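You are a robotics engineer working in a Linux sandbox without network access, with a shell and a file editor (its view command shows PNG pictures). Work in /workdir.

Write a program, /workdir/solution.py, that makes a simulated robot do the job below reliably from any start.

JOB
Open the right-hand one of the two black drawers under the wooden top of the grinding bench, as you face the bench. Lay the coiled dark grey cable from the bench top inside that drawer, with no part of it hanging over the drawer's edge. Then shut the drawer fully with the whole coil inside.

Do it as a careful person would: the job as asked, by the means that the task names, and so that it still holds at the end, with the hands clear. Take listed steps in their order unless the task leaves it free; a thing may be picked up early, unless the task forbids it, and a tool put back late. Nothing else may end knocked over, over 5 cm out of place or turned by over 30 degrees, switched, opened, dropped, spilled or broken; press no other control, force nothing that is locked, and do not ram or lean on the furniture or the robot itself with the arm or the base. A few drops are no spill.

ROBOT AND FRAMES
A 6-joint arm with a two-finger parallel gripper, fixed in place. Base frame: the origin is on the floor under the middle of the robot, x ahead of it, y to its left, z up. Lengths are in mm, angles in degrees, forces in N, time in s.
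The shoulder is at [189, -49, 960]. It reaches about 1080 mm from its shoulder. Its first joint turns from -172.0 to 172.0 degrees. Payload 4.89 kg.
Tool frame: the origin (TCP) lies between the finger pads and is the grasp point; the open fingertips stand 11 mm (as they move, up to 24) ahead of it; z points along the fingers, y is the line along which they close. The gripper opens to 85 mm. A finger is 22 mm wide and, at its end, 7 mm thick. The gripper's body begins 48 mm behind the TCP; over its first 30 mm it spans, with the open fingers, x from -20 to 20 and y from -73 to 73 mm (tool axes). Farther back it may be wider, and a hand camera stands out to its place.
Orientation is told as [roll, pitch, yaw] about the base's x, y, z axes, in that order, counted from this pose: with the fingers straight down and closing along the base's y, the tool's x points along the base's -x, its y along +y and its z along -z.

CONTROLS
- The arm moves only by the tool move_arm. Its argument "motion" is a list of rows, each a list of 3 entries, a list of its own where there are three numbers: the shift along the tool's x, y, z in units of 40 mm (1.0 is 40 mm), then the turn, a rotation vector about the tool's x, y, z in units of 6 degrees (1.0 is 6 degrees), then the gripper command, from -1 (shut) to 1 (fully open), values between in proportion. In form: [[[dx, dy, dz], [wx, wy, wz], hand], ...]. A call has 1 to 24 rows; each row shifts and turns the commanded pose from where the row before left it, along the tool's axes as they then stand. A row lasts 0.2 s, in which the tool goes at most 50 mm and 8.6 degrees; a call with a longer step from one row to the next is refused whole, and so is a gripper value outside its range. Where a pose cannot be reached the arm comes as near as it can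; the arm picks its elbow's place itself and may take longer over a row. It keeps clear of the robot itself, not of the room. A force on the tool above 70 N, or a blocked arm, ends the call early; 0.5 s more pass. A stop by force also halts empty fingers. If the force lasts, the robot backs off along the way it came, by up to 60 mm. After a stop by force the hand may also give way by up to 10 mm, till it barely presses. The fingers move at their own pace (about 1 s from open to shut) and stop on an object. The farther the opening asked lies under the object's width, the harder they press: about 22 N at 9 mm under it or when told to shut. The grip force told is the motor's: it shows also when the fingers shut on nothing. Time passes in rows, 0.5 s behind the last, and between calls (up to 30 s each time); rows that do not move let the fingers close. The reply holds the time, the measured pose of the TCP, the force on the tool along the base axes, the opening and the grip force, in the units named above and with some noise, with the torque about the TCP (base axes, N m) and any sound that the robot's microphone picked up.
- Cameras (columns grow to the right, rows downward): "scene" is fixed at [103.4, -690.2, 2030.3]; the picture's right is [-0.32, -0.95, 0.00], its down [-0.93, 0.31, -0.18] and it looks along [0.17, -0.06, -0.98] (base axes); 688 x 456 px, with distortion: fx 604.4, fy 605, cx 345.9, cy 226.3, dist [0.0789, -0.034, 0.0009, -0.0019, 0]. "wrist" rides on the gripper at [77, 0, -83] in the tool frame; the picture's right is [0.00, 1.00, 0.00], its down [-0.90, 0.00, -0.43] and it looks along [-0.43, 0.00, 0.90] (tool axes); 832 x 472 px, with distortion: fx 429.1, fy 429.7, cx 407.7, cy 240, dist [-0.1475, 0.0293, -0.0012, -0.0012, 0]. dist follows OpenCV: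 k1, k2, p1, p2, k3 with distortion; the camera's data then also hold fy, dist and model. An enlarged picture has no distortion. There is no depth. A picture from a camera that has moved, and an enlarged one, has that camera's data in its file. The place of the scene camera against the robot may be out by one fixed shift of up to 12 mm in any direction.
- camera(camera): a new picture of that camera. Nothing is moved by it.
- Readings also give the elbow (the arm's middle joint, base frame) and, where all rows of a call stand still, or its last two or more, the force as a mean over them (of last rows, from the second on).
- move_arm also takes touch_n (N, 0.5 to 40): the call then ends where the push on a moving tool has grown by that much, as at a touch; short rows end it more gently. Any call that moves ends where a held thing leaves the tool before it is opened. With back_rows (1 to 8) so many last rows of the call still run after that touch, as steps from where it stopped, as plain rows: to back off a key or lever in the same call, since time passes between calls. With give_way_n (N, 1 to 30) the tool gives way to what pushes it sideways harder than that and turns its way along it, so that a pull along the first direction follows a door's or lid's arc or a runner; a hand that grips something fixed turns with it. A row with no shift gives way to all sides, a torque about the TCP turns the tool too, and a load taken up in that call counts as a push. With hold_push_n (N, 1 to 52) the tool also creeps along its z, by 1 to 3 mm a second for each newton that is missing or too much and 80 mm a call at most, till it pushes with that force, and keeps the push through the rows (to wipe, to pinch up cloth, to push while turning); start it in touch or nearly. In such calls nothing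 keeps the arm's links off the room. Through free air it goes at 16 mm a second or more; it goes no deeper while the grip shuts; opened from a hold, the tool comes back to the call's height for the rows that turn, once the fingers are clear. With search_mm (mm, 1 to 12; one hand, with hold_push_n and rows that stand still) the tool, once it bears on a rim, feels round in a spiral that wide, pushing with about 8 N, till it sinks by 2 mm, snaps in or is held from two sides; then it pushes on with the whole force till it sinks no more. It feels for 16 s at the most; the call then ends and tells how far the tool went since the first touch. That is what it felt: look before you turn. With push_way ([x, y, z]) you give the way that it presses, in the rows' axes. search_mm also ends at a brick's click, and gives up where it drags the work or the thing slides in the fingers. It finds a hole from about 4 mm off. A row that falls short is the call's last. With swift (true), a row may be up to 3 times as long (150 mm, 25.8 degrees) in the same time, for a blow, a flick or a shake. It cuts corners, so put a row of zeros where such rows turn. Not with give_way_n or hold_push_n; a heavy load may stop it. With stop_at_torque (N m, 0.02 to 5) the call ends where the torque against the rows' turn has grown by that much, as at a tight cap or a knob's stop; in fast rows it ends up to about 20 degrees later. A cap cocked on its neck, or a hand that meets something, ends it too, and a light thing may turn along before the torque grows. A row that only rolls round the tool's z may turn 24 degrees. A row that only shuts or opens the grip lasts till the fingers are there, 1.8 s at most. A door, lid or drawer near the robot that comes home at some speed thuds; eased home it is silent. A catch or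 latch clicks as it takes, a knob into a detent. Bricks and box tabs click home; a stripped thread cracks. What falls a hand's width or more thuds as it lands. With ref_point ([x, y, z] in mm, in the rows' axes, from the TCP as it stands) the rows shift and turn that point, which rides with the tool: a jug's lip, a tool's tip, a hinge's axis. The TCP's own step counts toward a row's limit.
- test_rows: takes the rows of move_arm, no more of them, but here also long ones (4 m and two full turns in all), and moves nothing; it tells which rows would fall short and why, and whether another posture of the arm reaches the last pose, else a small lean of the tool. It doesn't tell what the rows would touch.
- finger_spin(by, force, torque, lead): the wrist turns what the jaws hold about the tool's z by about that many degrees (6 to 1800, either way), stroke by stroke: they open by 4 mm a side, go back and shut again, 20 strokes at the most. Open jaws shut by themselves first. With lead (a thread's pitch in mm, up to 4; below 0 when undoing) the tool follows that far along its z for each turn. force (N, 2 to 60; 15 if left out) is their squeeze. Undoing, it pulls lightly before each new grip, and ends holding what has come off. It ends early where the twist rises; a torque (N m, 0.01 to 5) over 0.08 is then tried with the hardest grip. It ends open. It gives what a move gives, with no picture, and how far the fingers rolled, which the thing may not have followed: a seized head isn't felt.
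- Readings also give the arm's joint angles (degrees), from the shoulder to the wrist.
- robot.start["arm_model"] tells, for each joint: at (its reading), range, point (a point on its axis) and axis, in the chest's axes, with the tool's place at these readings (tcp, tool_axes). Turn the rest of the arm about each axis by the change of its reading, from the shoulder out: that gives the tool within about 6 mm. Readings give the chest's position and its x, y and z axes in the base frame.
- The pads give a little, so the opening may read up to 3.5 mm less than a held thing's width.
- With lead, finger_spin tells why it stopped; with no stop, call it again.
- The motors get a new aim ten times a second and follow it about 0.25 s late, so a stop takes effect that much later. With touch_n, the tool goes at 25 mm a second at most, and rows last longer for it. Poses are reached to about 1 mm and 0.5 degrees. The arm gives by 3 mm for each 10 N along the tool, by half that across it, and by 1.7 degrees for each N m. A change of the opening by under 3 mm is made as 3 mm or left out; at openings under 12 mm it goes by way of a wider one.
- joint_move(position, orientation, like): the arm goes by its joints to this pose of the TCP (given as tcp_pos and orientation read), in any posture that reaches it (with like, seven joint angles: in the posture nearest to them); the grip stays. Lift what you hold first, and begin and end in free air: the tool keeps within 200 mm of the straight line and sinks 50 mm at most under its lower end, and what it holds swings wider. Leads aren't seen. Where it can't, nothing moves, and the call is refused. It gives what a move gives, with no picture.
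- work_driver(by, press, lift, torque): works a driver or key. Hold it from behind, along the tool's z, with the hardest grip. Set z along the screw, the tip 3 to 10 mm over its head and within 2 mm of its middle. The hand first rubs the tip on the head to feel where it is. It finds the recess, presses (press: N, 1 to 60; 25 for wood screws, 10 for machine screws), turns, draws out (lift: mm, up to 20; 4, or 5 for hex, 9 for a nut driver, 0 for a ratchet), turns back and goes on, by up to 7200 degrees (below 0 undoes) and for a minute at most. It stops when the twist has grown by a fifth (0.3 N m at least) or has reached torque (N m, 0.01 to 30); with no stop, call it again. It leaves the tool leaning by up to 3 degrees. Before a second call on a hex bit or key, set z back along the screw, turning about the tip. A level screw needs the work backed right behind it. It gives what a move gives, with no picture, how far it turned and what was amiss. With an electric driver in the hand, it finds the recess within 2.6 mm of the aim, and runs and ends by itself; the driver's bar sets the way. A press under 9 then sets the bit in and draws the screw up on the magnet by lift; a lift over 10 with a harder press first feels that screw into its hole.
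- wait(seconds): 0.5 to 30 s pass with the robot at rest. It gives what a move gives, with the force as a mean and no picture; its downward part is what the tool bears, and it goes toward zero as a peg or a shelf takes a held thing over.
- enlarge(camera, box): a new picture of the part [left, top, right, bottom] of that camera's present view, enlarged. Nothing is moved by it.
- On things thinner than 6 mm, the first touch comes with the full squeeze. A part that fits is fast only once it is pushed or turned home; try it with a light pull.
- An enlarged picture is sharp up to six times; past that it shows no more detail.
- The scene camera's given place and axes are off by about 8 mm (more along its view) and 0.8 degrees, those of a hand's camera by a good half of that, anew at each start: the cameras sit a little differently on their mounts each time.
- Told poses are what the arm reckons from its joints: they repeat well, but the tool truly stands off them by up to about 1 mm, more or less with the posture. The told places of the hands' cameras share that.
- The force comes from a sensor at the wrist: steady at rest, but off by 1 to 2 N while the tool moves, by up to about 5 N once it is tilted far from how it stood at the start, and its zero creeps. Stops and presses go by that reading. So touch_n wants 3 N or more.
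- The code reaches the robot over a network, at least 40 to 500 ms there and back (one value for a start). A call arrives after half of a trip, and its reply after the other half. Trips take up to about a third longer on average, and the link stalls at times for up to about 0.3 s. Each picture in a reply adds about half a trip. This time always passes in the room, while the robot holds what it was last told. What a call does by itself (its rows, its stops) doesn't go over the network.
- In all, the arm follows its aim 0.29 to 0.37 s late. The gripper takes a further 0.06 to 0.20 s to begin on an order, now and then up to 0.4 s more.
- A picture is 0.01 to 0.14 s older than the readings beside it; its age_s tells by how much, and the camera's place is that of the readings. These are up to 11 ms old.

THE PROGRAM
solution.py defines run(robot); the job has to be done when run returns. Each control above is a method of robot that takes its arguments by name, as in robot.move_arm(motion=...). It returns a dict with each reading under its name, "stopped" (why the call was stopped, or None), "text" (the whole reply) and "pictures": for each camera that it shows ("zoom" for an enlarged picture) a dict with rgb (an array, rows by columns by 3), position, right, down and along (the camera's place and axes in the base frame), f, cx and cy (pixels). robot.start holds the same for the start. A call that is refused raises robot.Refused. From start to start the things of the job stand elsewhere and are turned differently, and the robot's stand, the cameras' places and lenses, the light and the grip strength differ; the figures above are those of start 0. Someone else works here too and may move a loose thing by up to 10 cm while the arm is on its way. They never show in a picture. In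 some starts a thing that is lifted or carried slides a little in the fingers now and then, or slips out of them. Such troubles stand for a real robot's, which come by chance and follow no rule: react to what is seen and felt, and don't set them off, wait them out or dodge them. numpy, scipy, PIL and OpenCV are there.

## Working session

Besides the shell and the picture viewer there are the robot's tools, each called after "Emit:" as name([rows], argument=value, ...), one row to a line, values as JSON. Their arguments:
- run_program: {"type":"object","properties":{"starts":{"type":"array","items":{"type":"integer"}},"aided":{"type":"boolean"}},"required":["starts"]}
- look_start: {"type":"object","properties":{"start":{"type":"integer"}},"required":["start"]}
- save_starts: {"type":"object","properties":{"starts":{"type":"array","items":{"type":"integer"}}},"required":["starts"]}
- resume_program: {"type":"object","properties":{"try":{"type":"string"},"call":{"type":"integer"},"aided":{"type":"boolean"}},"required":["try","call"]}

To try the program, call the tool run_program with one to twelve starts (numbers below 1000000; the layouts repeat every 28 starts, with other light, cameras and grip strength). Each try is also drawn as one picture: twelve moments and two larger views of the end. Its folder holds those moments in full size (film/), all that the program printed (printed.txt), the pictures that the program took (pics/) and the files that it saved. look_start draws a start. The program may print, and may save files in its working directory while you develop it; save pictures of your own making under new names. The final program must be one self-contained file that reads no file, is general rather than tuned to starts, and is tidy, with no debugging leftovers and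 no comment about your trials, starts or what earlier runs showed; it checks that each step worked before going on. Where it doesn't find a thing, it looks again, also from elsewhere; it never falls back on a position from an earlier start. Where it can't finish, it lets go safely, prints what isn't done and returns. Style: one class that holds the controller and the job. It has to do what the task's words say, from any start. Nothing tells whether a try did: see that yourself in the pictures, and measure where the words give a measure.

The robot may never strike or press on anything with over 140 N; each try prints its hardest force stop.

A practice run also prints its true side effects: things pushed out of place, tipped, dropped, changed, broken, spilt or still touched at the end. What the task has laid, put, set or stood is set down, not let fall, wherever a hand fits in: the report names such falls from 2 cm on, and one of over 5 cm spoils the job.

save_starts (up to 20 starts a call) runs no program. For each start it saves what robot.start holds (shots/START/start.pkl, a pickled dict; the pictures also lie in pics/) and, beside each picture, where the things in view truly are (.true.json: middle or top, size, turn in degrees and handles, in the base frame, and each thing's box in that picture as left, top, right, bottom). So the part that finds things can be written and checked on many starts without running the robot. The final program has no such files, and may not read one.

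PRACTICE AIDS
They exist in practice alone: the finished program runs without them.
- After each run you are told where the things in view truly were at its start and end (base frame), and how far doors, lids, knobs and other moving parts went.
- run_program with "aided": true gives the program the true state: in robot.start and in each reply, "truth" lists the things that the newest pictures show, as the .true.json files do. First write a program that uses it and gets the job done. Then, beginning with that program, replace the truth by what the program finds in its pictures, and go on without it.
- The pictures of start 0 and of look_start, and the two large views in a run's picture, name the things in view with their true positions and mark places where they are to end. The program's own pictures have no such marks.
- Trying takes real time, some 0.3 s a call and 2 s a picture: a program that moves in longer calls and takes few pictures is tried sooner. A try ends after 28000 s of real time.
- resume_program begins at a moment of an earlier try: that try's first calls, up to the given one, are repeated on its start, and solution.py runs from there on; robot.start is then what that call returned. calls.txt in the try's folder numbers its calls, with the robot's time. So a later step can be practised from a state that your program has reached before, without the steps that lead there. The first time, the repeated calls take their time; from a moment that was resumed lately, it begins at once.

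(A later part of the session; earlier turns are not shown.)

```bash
            self.top_views.append(view)
        raise RuntimeError("the coil does not stay in its place")

    def grip_coil(self, plan):
        """Feel for the top on both sides of the wall, grip the wall and check the hold."""
        lead = self.finger_reach(2 * self.WALL) - self.finger_reach(self.WALL_GAP)
        near, deep = self.raised(plan.low, [32, -lead - 7])
        self.move(near, step=20)
        self.move(deep, step=3.5, touch_n=5)
        touched = self.on_bench(self.measured_pose())[Z, 3] - plan.low[Z, 3]
        if touched < 3:
            self.move(self.raised(plan.low, [max(touched + lead + 1.5, -3)])[0])
            self.set_gap(0)
            centre = self.coil_on_top(self.look()) if self.holds(self.WALL_GRIP) else None
            if centre is not None and np.linalg.norm(centre - plan.centre) < 15:
                self.holding = "coil"
                return
            self.set_gap(self.WALL_GAP)
        self.move(plan.high, step=15)
        raise RuntimeError("the fingers did not close round the coil's wall")

    def carry_coil(self, plan):
        """Lift the coil, take it over the drawer and lower it till it lies on the floor."""
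        above = self.shift(z=125) @ plan.in_drawer
        for pose, step in ((plan.high, 18), (plan.over_drawer, 36), (above, 30)):
            if not (self.move(pose, step) and self.holds(self.WALL_GRIP)):
                raise RuntimeError("the coil slipped out of the fingers")
        self.set_coil_down(plan.in_drawer[Z, 3])
        if self.on_bench(self.aim)[Z, 3] > plan.in_drawer[Z, 3] + 25:
            raise RuntimeError("the coil did not get down to the drawer's floor")

    def set_coil_down(self, height):
        """Lower the coil by touch to about this height of the TCP, let go and rise."""
        drop = self.on_bench(self.aim)[Z, 3] - height + 6
        self.move_by(-drop * UP, step=5, touch_n=10)
        self.set_gap(self.RELEASE_GAP)
        self.holding = None

    def stow_coil(self):
        centre = self.find_coil()
        if centre is None:
            raise RuntimeError("the coil was not found")
        plan = self.hover_over_coil(centre)
        self.grip_coil(plan)
        self.carry_coil(plan)
        self.move(plan.over_drawer, step=25)
        if self.coil_in_drawer(self.look_into_drawer()) is None:
            raise RuntimeError("the coil does not show in the drawer")

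    # ------------------------------------------------------------------ the job

    def let_go(self):
        """Let go of whatever is held, without letting it fall, and draw the hand back."""
        if self.holding == "handle":
            self.leave_bar()

    def run(self):
        steps = [(self.survey, "find the drawer"), (self.open_drawer, "open the drawer"),
                 (self.stow_coil, "lay the coil in it"), (self.shut_drawer, "shut the drawer")]
        for number, (step, name) in enumerate(steps):
            try:
                step()
            except (RuntimeError, self.robot.Refused) as trouble:
                print(f"Could not {name}: {trouble}.")
                self.let_go()
                print("Not done: " + ", ".join(name for _, name in steps[number:]) + ".")
                return
        print("The coil lies in the right-hand drawer, and the drawer is shut.")


def run(robot):
    CableJob(robot).run()
E
cat > t_fit.py <<'E'
import pickle,time,sys,types,numpy as np,cv2
from cam import truth
from main import CableJob
def job(s):
    r=types.SimpleNamespace(start=pickle.load(open(f'shots/{s}/start.pkl','rb')));return CableJob(r)
def true_bench(s):
    h,rt,out,c=truth(s%28);B=np.eye(4);B[:3,0]=rt;B[:3,1]=-out;B[:3,3]=h-329*rt+6*out;B[2,3]=0;return B
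if __name__=='__main__':
    t=time.time();ims=[]
    for s in range(int(sys.argv[1]),100,int(sys.argv[2])):
        J=job(s);P=J.robot.start['pictures'];V=[J.develop(P['scene'],35),J.develop(P['wrist'],5)]
        m=J.search_bench(V);E=np.linalg.inv(true_bench(s))@J.bench;e=J.place(E,J.HANDLE[None])[0]-J.HANDLE;a=np.degrees(np.arctan2(E[1,0],E[0,0]))
        if abs(a)>2 or abs(e[0])>40 or abs(e[1])>30 or m<35: print(s,'m %.0f ang %.1f'%(m,a),e[:2].round(),flush=True)
    print(time.time()-t)
E
(timeout 500 python3 t_fit.py 0 2 > /tmp/a.txt 2>&1 & OMP_NUM_THREADS=1 timeout 500 python3 t_fit.py 1 2 > /tmp/b.txt 2>&1; wait); cat /tmp/a.txt /tmp/b.txt
```

```text
12 m 64 ang 2.6 [39. 47.]
34 m 34 ang 4.0 [68. -4.]
40 m 44 ang -1.5 [42. 24.]
52 m 105 ang 0.1 [-105.   13.]
60 m 57 ang -0.4 [ -1. -37.]
86 m 53 ang -0.1 [57.  6.]
61.29260611534119
17 m 56 ang 0.8 [-54.  -5.]
99 m 96 ang -0.2 [49.  3.]
59.493882179260254
```

```bash
cd /workdir && ls -la && wc -l main.py && sed -n 1,420p main.py
```

```text
total 120
drwxr-xr-x   7 agent agent  4096 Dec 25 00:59 .
drwxr-xr-x  22 root  root   4096 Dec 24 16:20 ..
-rw-r--r--   1 agent agent  2078 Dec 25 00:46 cam.py
-rw-r--r--   1 agent agent   744 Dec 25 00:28 dry.py
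-rw-r--r--   1 agent agent  2875 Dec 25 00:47 fit.py
-rw-r--r--   1 agent agent  3708 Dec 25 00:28 lib.py
-rw-r--r--   1 agent agent 50924 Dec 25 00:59 main.py
-rw-r--r--   1 agent agent   623 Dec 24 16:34 mont.py
-rw-r--r--   1 agent agent  1387 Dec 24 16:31 ov.py
drwxr-xr-x   2 agent agent  4096 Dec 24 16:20 pics
drwxr-xr-x   8 agent agent  4096 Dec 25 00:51 runs
drwxr-xr-x 102 agent agent  4096 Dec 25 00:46 shots
-rw-r--r--   1 agent agent  4532 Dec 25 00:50 solution.py
drwxr-xr-x   3 agent agent  4096 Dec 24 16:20 start0
-rw-r--r--   1 agent agent   827 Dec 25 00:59 t_fit.py
drwxr-xr-x   2 agent agent  4096 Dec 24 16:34 viz
-rw-r--r--   1 agent agent   930 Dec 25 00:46 wood.py
941 main.py
"""Open the bench's right-hand drawer, lay the coiled cable in it and shut it again.

Lengths are in mm and angles in degrees; a pose is a 4 x 4 matrix. Places are given in the
bench frame: its origin is on the floor under the middle of the top's front edge, x points to
the right as one faces the bench, y to the wall and z up.
"""
import itertools
from types import SimpleNamespace

import cv2
import numpy as np
from scipy import ndimage
from scipy.spatial.transform import Rotation

X, Y, Z = range(3)
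UP = np.array([0.0, 0.0, 1.0])


class CableJob:
    """The arm's controller and the job. A step that fails raises RuntimeError."""

    # The arm and its stand. Joint vectors leave out the reading of the fixed third joint.
    UPPER_ARM, FOREARM, WRIST_SIDE, WRIST_LINK, HAND = 425.0, 392.0, 134.0, 100.0, 242.0
    JOINT_LOW = np.array([-165, -85, 12, -60, 12, -170])
    JOINT_HIGH = np.array([165, 105, 158, 266, 165, 170])
    FINGERS_DOWN = np.diag([-1.0, 1.0, -1.0, 1.0])
    STAND = np.array([[[-115, -225, 0], [195, 145, 800]],
                      [[-105, -200, 0], [-55, -150, 2000]]], float)
    WIDE_OPEN = 85.0

    # The build of the bench; boxes are given by their lowest and highest corners.
    HALF_WIDTH, DEPTH, TOP, TOP_UNDERSIDE = 750.0, 650.0, 900.0, 860.0
    FURNITURE = np.array([[[-750, 0, 860], [750, 650, 900]],
                          [[-690, 45, 0], [690, 650, 860]],
                          [[-2000, 650, 0], [2000, 900, 2500]],
                          [[1300, -2000, 0], [1500, 900, 2500]]], float)
    UNMAPPED = np.array([[[-750, 60, 900], [750, 650, 1200]]], float)
    HANDLE = np.array([329.0, 6.0, 798.0])

    # The build of a drawer, from the middle of its handle's bar: front, sides and floor.
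    DRAWER = np.array([[[-328, 39, -60], [328, 62, 60]],
                       [[-328, 39, -60], [-309, 500, 55]],
                       [[309, 39, -60], [328, 500, 55]],
                       [[-328, 39, -60], [328, 500, -51]]], float)
    BOW = np.array([[[-72, -6, -7], [72, 39, 7]]], float)
    BAR_GRIP, BAR_GAP, BAR_BITE = (7.0, 17.0), 36.0, 7.0
    REGRIP_TRAVEL, FULL_TRAVELS, LEAST_TRAVEL = 115.0, (295.0, 275.0, 255.0), 245.0

    # The coil: a ring with a round wall.
    RING, WALL = 56.0, 11.0
    WALL_GRIP, WALL_GAP, RELEASE_GAP = (13.0, 32.0), 52.0, 42.0
    HOVER, CARRY_HEIGHT = 70.0, 1000.0

    VOXEL = 10.0

    def __init__(self, robot):
        self.robot = robot
        self.reading = robot.start
        model = robot.start["arm_model"]
        self.shoulder = np.add(robot.start["chest position"], model["point"][0])
        self.aim = self.measured_pose()     # the commanded pose, in the base frame
        self.gap = self.WIDE_OPEN           # the commanded opening
        self.bench = np.eye(4)              # the bench frame in the base frame
        self.handle = self.HANDLE.copy()    # the middle of the bar with the drawer shut
        self.travel = 0.0                   # how far the drawer stands open
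        self.top_views = []                 # hand camera views of the bench top
        self.room_on_top = None             # distances to the things that stand there
        self.holding = None                 # "coil" or "handle"
        self.random = np.random.default_rng(0)
        self.camera_mount = (np.linalg.inv(self.aim)
                             @ self.camera_pose(robot.start["pictures"]["wrist"]))

    # ------------------------------------------------------------------ geometry

    @staticmethod
    def shift(x=0.0, y=0.0, z=0.0):
        offset = np.stack(np.broadcast_arrays(x, y, z), -1)
        pose = np.broadcast_to(np.eye(4), offset.shape[:-1] + (4, 4)).copy()
        pose[..., :3, 3] = offset
        return pose

    @staticmethod
    def turn(axis, degrees):
        angle, i, j = np.radians(degrees), (axis + 1) % 3, (axis + 2) % 3
        pose = np.broadcast_to(np.eye(4), np.shape(angle) + (4, 4)).copy()
        pose[..., i, i] = pose[..., j, j] = np.cos(angle)
        pose[..., j, i], pose[..., i, j] = np.sin(angle), -np.sin(angle)
        return pose

    @staticmethod
    def place(pose, points):
        """Points (..., n, 3) of a frame, given in the frame in which it has this pose."""
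        return points @ np.swapaxes(pose[..., :3, :3], -1, -2) + pose[..., None, :3, 3]

    @staticmethod
    def combinations(*values):
        """Every combination of the values, as one array for each argument."""
        return np.array(list(itertools.product(*values)), float).T

    @staticmethod
    def ring(radius, count):
        angles = np.arange(count) * 2 * np.pi / count
        return radius * np.stack([np.cos(angles), np.sin(angles), 0 * angles], -1)

    @staticmethod
    def line(start, end, count):
        """Poses on the straight way from start to end, both included."""
        parts = np.linspace(0, 1, count)[:, None]
        twist = Rotation.from_matrix(start[:3, :3].T @ end[:3, :3]).as_rotvec()
        poses = np.tile(start, (count, 1, 1))
        poses[:, :3, :3] = start[:3, :3] @ Rotation.from_rotvec(parts * twist).as_matrix()
        poses[:, :3, 3] += parts * (end[:3, 3] - start[:3, 3])
        return poses

    @staticmethod
    def steps(poses):
        """The shifts and rotation vectors from each pose to the next, in its own axes."""
        moves = np.linalg.inv(poses[:-1]) @ poses[1:]
        return moves[:, :3, 3], Rotation.from_matrix(moves[:, :3, :3]).as_rotvec(degrees=True)

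    # ------------------------------------------------------------------ the arm

    def measured_pose(self):
        pose = self.shift(*self.reading["tcp_pos"])
        pose[:3, :3] = Rotation.from_euler("xyz", self.reading["orientation"],
                                           degrees=True).as_matrix()
        return pose @ self.FINGERS_DOWN

    def joints(self):
        return np.delete(np.array(self.reading["joint angles"], float), 2)

    def on_bench(self, pose):
        return np.linalg.inv(self.bench) @ pose

    def links(self, joints):
        """Base frame poses of the upper arm, the forearm, the wrist and the tool."""
        pan, lift, elbow, pitch, side, roll = np.moveaxis(joints, -1, 0)
        upper = self.shift(*self.shoulder) @ self.turn(Z, pan) @ self.turn(Y, lift)
        fore = upper @ self.shift(z=self.UPPER_ARM) @ self.turn(Y, elbow)
        wrist = fore @ self.shift(0, self.WRIST_SIDE, self.FOREARM) @ self.turn(Y, -pitch)
        tool = (wrist @ self.shift(self.WRIST_LINK) @ self.turn(X, 90 - side)
                @ self.FINGERS_DOWN @ self.turn(Z, roll) @ self.shift(z=self.HAND))
        return upper, fore, wrist, tool

    def solve(self, poses):
        """Joint angles for tool poses, elbow up and facing them; NaN where there are none."""
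        poses = self.bench @ poses
        x, y, z = np.moveaxis(poses[..., :3, 3] - self.HAND * poses[..., :3, 2] - self.shoulder,
                              -1, 0)
        with np.errstate(invalid="ignore"):
            ahead = np.sqrt(x * x + y * y - self.WRIST_SIDE ** 2)
            pan = np.degrees(np.arctan2(y, x) - np.arctan2(self.WRIST_SIDE, ahead))
            hand = self.turn(Z, -pan) @ poses @ self.FINGERS_DOWN
            side = np.degrees(np.arccos(-hand[..., 1, 2]))
            roll = -np.degrees(np.arctan2(hand[..., 1, 0], hand[..., 1, 1]))
            slope = np.arctan2(hand[..., 0, 2], hand[..., 2, 2])
            out, up = ahead - self.WRIST_LINK * np.cos(slope), z + self.WRIST_LINK * np.sin(slope)
            elbow = np.arccos((out * out + up * up - self.UPPER_ARM ** 2 - self.FOREARM ** 2)
                              / (2 * self.UPPER_ARM * self.FOREARM))
            lift = np.arctan2(out, up) - np.arctan2(self.FOREARM * np.sin(elbow),
                                                    self.UPPER_ARM + self.FOREARM * np.cos(elbow))
            joints = np.stack([pan, *np.degrees([lift, elbow, lift + elbow - slope]), side, roll],
                              -1)
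            usable = ((joints > self.JOINT_LOW) & (joints < self.JOINT_HIGH)).all(-1) & (ahead > 90)
        return np.where(usable[..., None], joints, np.nan)

    @staticmethod
    def finger_reach(gap):
        """How far the fingertips stand ahead of the TCP at this opening."""
        return np.sqrt(57.5 ** 2 - (gap / 2 - 5.5) ** 2) - 33.0

    def body(self, joints, gap):
        """The arm as groups of spheres, each as (centres in the base frame, radii)."""
        half, tip = gap / 2, self.finger_reach(gap)
        crank = np.array([57 + gap / 14, -64 - gap / 3.7])
        knuckle = np.array([half + 25, tip - 51])
        pad = [(half + 4, tip - back, 4.5) for back in (4, 13, 23, 33)]
        finger = [(half + 11, tip - 41, 9), (*knuckle, 8), (*(knuckle + crank) / 2, 10),
                  (*crank, 10), (half / 2 + 10, -52, 12)]
        pads, fingers = ([(x, side * y, z, r) for y, z, r in part
                          for x in (-7, 7) for side in (-1, 1)] for part in (pad, finger))
        groups = {
            "upper": (0, [(0, 0, 0, 78), (0, 70, 0, 64), (0, 145, 0, 68), (0, 145, 425, 66),
                          (0, 70, 425, 60)] + [(0, 138, z, 52) for z in range(70, 400, 70)]),
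            "fore": (1, [(0, 7, 0, 62), (0, -10, 392, 48)]
                     + [(0, 7, z, 45) for z in range(70, 370, 55)]),
            "wrist": (2, [(0, -65, 0, 44), (-15, 0, 0, 48), (50, 0, 0, 44)]),
            "flange": (3, [(0, 0, z, 46) for z in (-262, -225, -185)]),
            "hand": (3, fingers + [(0, 0, -148, 42), (0, 0, -105, 44), (0, -22, -76, 24),
                                   (0, 22, -76, 24), (80, 0, -93, 25), (52, 0, -110, 16),
                                   (-34, 0, -102, 22)]),
            "pads": (3, pads)}
        links = self.links(joints)
        return {name: (self.place(links[link], np.array(spheres)[:, :3]), np.array(spheres)[:, 3])
                for name, (link, spheres) in groups.items()}

    # ------------------------------------------------------------------ clearance

    @staticmethod
    def box_distance(points, boxes):
        """The signed distance from each point to the nearest box."""
        nearest = np.inf
        for low, high in boxes:
            x, y, z = np.moveaxis(np.maximum(low - points, points - high), -1, 0)
            outside = np.sqrt(sum(np.maximum(side, 0) ** 2 for side in (x, y, z)))
            nearest = np.minimum(nearest, outside + np.minimum(np.maximum(np.maximum(x, y), z), 0))
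        return nearest

    def thing_distance(self, points):
        """The distance from each point to the things on the bench top."""
        if self.room_on_top is None:
            return self.box_distance(points, self.UNMAPPED)
        cells = (points - [-self.HALF_WIDTH, 0, self.TOP]) / self.VOXEL - 0.5
        inside = np.clip(cells, 0, np.array(self.room_on_top.shape) - 1)
        room = ndimage.map_coordinates(self.room_on_top, np.moveaxis(inside, -1, 0), order=1)
        return np.hypot(room, np.linalg.norm(cells - inside, axis=-1) * self.VOXEL)

    def room_distance(self, points, travel, touching=False):
        """The distance from each point to the bench, the drawer and the things on the top.

        With touching, what is meant to be touched (top, drawer floor, handle) is left out."""
        in_drawer = points - self.handle + np.multiply.outer(travel, [0, 1, 0])[..., None, :]
        lifted = np.maximum(points, [-np.inf, -np.inf, self.TOP + 50])
        over_top = (points[..., Y:Z] > 0) & (points[..., Z:] > self.TOP - 20)
        furniture = np.where(over_top, lifted, points) if touching else points
        drawer = self.DRAWER[:3] if touching else np.vstack([self.DRAWER, self.BOW])
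        return np.minimum.reduce([self.box_distance(furniture, self.FURNITURE),
                                  self.box_distance(in_drawer, drawer),
                                  self.thing_distance(points)])

    def clearance(self, joints, gap, travel=None, touching=False):
        """How far the arm stays from the room and from itself; -inf where out of reach."""
        reached = np.isfinite(joints).all(-1)
        travel = np.broadcast_to(self.travel if travel is None else travel, reached.shape)
        result = np.full(reached.shape, -np.inf)
        body, to_bench, distances = self.body(joints[reached], gap), np.linalg.inv(self.bench), []
        for name, (centres, radii) in body.items():
            spare = 0 if name in ("hand", "pads") else 12
            distances.append(self.room_distance(self.place(to_bench, centres), travel[reached],
                                                touching and name == "pads") - radii - spare)
            stand = self.STAND[1:] if name == "upper" else self.STAND
            distances.append(self.box_distance(centres, stand) - radii)
        for first, second in (("wrist", "upper"), ("flange", "upper"), ("hand", "upper"),
                              ("hand", "fore")):
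            (ours, our_radii), (theirs, their_radii) = body[first], body[second]
            apart = np.linalg.norm(ours[:, :, None] - theirs[:, None], axis=-1)
            distances.append((apart - their_radii).min(-1) - our_radii - 5)
        result[reached] = np.concatenate(distances, -1).min(-1)
        return result

    def path_clearance(self, poses, gap, travel=None, touching=False):
        """The least clearance along paths of tool poses (..., n, 4, 4)."""
        joints = self.solve(poses)
        unbroken = (np.abs(np.diff(joints, axis=-2)) < 40).all((-1, -2))
        joints = np.where(unbroken[..., None, None], joints, np.nan)
        return self.clearance(joints, gap, travel, touching).min(-1)

    # ------------------------------------------------------------------ motion

    def follow(self, poses, **options):
        """Take the tool through these base frame poses, one to a row. False if it stopped."""
        for first in range(0, len(poses), 24):
            part = np.concatenate([self.aim[None], poses[first:first + 24]])
            hand = float(2 * self.gap / self.WIDE_OPEN - 1)
            rows = [[(shift / 40).tolist(), (twist / 6).tolist(), hand]
                    for shift, twist in zip(*self.steps(part))]
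            self.reading = self.robot.move_arm(motion=rows, **options)
            self.aim = part[-1]
            if self.reading["stopped"] or "out of reach" in self.reading["text"]:
                way = np.concatenate([self.line(a, b, 30) for a, b in zip(part, part[1:])])
                off = np.linalg.norm((way - self.measured_pose())[:, :3] * [80, 80, 80, 1],
                                     axis=(1, 2))
                self.aim = way[off.argmin()] if off.min() < 6 else self.measured_pose()
                return False
        return True

    def move(self, pose, step=30.0, **options):
        """Move straight to a pose, step mm to a row. False if the move stopped early."""
        end = self.bench @ pose
        shift, twist = map(np.linalg.norm, self.steps(np.array([self.aim, end])))
        count = int(max(shift / step, twist / 7)) + 2
        return self.follow(self.line(self.aim, end, count)[1:], **options)

    def move_by(self, offset, **options):
        return self.move(self.shift(*offset) @ self.on_bench(self.aim), **options)

    def set_gap(self, gap):
        """Work the fingers with the arm at rest; gives the opening that they end at."""
        self.gap = gap
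        self.follow(self.aim[None])
        return self.reading["opening"]

    def route(self, goal, margin=18.0):
        """Joint waypoints that lead clear of everything to the goal, or None."""
        start, gap = self.joints(), max(self.gap, self.reading["opening"])
        floor = min(margin, *self.clearance(np.array([start, goal]), gap)) - 1.5
        for count, spread in ((1, 0.0), (60, 0.6), (120, 1.0), (200, 1.6)):
            parts = np.sort(self.random.uniform(size=(count, 2, 1)), 1) if spread else [[[0.5]]]
            noise = self.random.normal(size=(count, 1, 6)) * [15, 18, 22, 22, 12, 8] * spread
            vias = start + (goal - start) * np.array(parts) + noise
            if spread:
                vias = np.clip(vias, self.JOINT_LOW, self.JOINT_HIGH)
            ways = np.concatenate([np.tile(start, (count, 1, 1)), vias,
                                   np.tile(goal, (count, 1, 1))], 1)
            room = self.clearance(np.linspace(ways[:, :-1], ways[:, 1:], 20, axis=2), gap)
            cost = (np.linalg.norm(np.diff(ways, axis=1), axis=-1).sum(1)
                    + np.maximum(margin - room, 0).sum((1, 2)))
            cost[room.min((1, 2)) < floor] = np.inf
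            if np.isfinite(cost).any():
                return ways[cost.argmin(), 1:] if spread else goal[None]
        return None

    def go_to(self, pose):
        """Travel through free air to a pose. False if no clear way leads there."""
        if np.abs((self.aim - self.measured_pose())[:3] * [150, 150, 150, 1]).max() > 3:
            self.aim = self.measured_pose()
        goal = self.solve(pose)
        waypoints = self.route(goal) if np.isfinite(goal).all() else None
        if waypoints is None:
            return False
        for start, end in zip([self.joints(), *waypoints], waypoints):
            fine = self.links(np.linspace(start, end, 101))[-1]
            shift, twist = (np.linalg.norm(s, axis=1).max() * 100 for s in self.steps(fine))
            count = int(max(shift / 40, twist / 7.2, np.abs(end - start).max() / 8)) + 2
            if not self.follow(self.links(np.linspace(start, end, count))[-1][1:]):
                raise RuntimeError("the arm was held up on its way")
        return True

    def stand_up(self, toward):
        """Raise the arm by its joints into the working posture, facing a base frame point."""
        facing = np.degrees(np.arctan2(*(toward - self.shoulder)[1::-1])) - 17
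        for pan, lift in itertools.product((facing, self.joints()[0], 0), (-10, 5, -25)):
            pan = np.clip(pan, -100, 120)
            joints = np.array([pan, lift, 70 - lift, 70, 90, 0])
            pose = self.links(joints)[-1]
            angles = Rotation.from_matrix((pose @ self.FINGERS_DOWN)[:3, :3])
            try:
                self.reading = self.robot.joint_move(
                    position=pose[:3, 3].tolist(), like=np.insert(joints, 2, 0).tolist(),
                    orientation=angles.as_euler("xyz", degrees=True).tolist())
            except self.robot.Refused:
                continue
            self.aim = self.measured_pose()
            if np.abs(self.joints() - joints).max() < 5:
                return
        raise RuntimeError("the arm found no way into its working posture")

    # ------------------------------------------------------------------ pictures

    def camera_pose(self, picture):
        left, _, right = np.linalg.svd(
            np.column_stack([picture["right"], picture["down"], picture["along"]]))
        pose = self.shift(*picture["position"])
        pose[:3, :3] = left @ right
        return pose

    def project(self, view, points):
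        """Pixel places of base frame points; far outside the picture for those not in view."""
        local = ((points - view.pose[:3, 3]) @ view.pose[:3, :3]).astype(np.float32)
        depth = np.maximum(local[..., Z], 1e-3)
        x, y = (np.clip(local[..., axis] / depth, -2, 2) for axis in (X, Y))
        r2 = x * x + y * y
        k1, k2, p1, p2, k3 = view.dist
        gain = 1 + r2 * (k1 + r2 * (k2 + r2 * k3))
        u = view.cx + view.f * (x * gain + 2 * p1 * x * y + p2 * (r2 + 2 * x * x))
        v = view.cy + view.fy * (y * gain + 2 * p2 * x * y + p1 * (r2 + 2 * y * y))
        return np.where((depth > 20) & (r2 < 2.2), u, np.float32(-9999)), v

    def sample(self, view, image, points, frame=None):
        """A view's image at points (..., n, 3) of the bench frame; NaN where not seen."""
        points = self.place(self.bench if frame is None else frame, points)
        u, v = (a.reshape(-1, points.shape[-2]) for a in self.project(view, points))
        return cv2.remap(image, u, v, cv2.INTER_LINEAR,
                         borderValue=np.nan).reshape(points.shape[:-1])

    def develop(self, picture, margin):
        """Work a picture up into a view, with the robot itself blanked out to NaN."""
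        view = SimpleNamespace(
            pose=self.camera_pose(picture), f=float(picture["f"]), cx=float(picture["cx"]),
            cy=float(picture["cy"]), fy=float(picture.get("fy", picture["f"])),
            dist=[float(k) for k in picture.get("dist", [0] * 5)])
        rgb = cv2.GaussianBlur(np.asarray(picture["rgb"], np.float32), (0, 0), 1.0)
        robot = np.zeros(rgb.shape[:2], np.uint8)
        for centres, radii in self.body(self.joints(), self.reading["opening"]).values():
            depths = (centres - view.pose[:3, 3]) @ view.pose[:3, 2]
            for u, v, depth, radius in zip(*self.project(view, centres), depths, radii):
                if u > -9000 and depth > 2 * radius + 20:
                    cv2.circle(robot, (int(u), int(v)), int(view.f * (radius + margin) / depth),
                               1, -1)
        blank = np.where(robot, np.nan, 0).astype(np.float32)

        red, green, blue = np.moveaxis(np.log(rgb + 6), -1, 0)
        warmth = red - blue
        hue = red - green - 0.42 * warmth
        brown = (np.abs(hue) < 0.16) & (warmth > 0.15) & (warmth < 1.1) & (robot == 0)
        glow = np.where(brown, rgb @ [1, 0.3, -1], 0)
        wood = glow >= np.percentile(glow, 90)
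        warmth_off, hue_off, light_off = (a - np.median(a[wood]) for a in (warmth, hue, green))
        foreign = ((np.where(warmth_off < 0, warmth_off / 0.2, warmth_off / 0.45) ** 2
                    + (hue_off / 0.09) ** 2 + (np.minimum(light_off, 0) / 1.3) ** 2 > 1)
                   & (rgb[..., 0] < 240))
        view.light = np.log(rgb.max(-1) + 6) + blank
        view.tone = green + 1.5 * np.clip(warmth, 0, 0.7) + blank
        view.foreign = cv2.medianBlur(foreign.astype(np.uint8), 5) + blank
        view.green = green - (red + blue) / 2 + blank
        return view

    def look(self, camera="wrist"):
        picture = self.robot.camera(camera=camera)["pictures"][camera]
        return self.develop(picture, 5 if camera == "wrist" else 35)

    def look_from(self, eye, target, slack=80.0):
        """Take the hand camera to about this place, aim it at the target and give its view."""
        *offsets, roll = self.combinations(np.arange(-2, 3), np.arange(-3, 3), np.arange(-2, 2),
                                           (0, -25, 25))
        eyes = eye + slack * np.stack(offsets, -1)
        x, y, z = (target - eyes).T
        poses = (self.shift(*eyes.T) @ self.turn(Z, np.degrees(np.arctan2(-x, np.abs(y))))
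                 @ self.turn(X, np.degrees(np.arctan2(np.copysign(np.hypot(x, y), y), -z)))
                 @ self.FINGERS_DOWN @ self.turn(Z, roll) @ np.linalg.inv(self.camera_mount))
```

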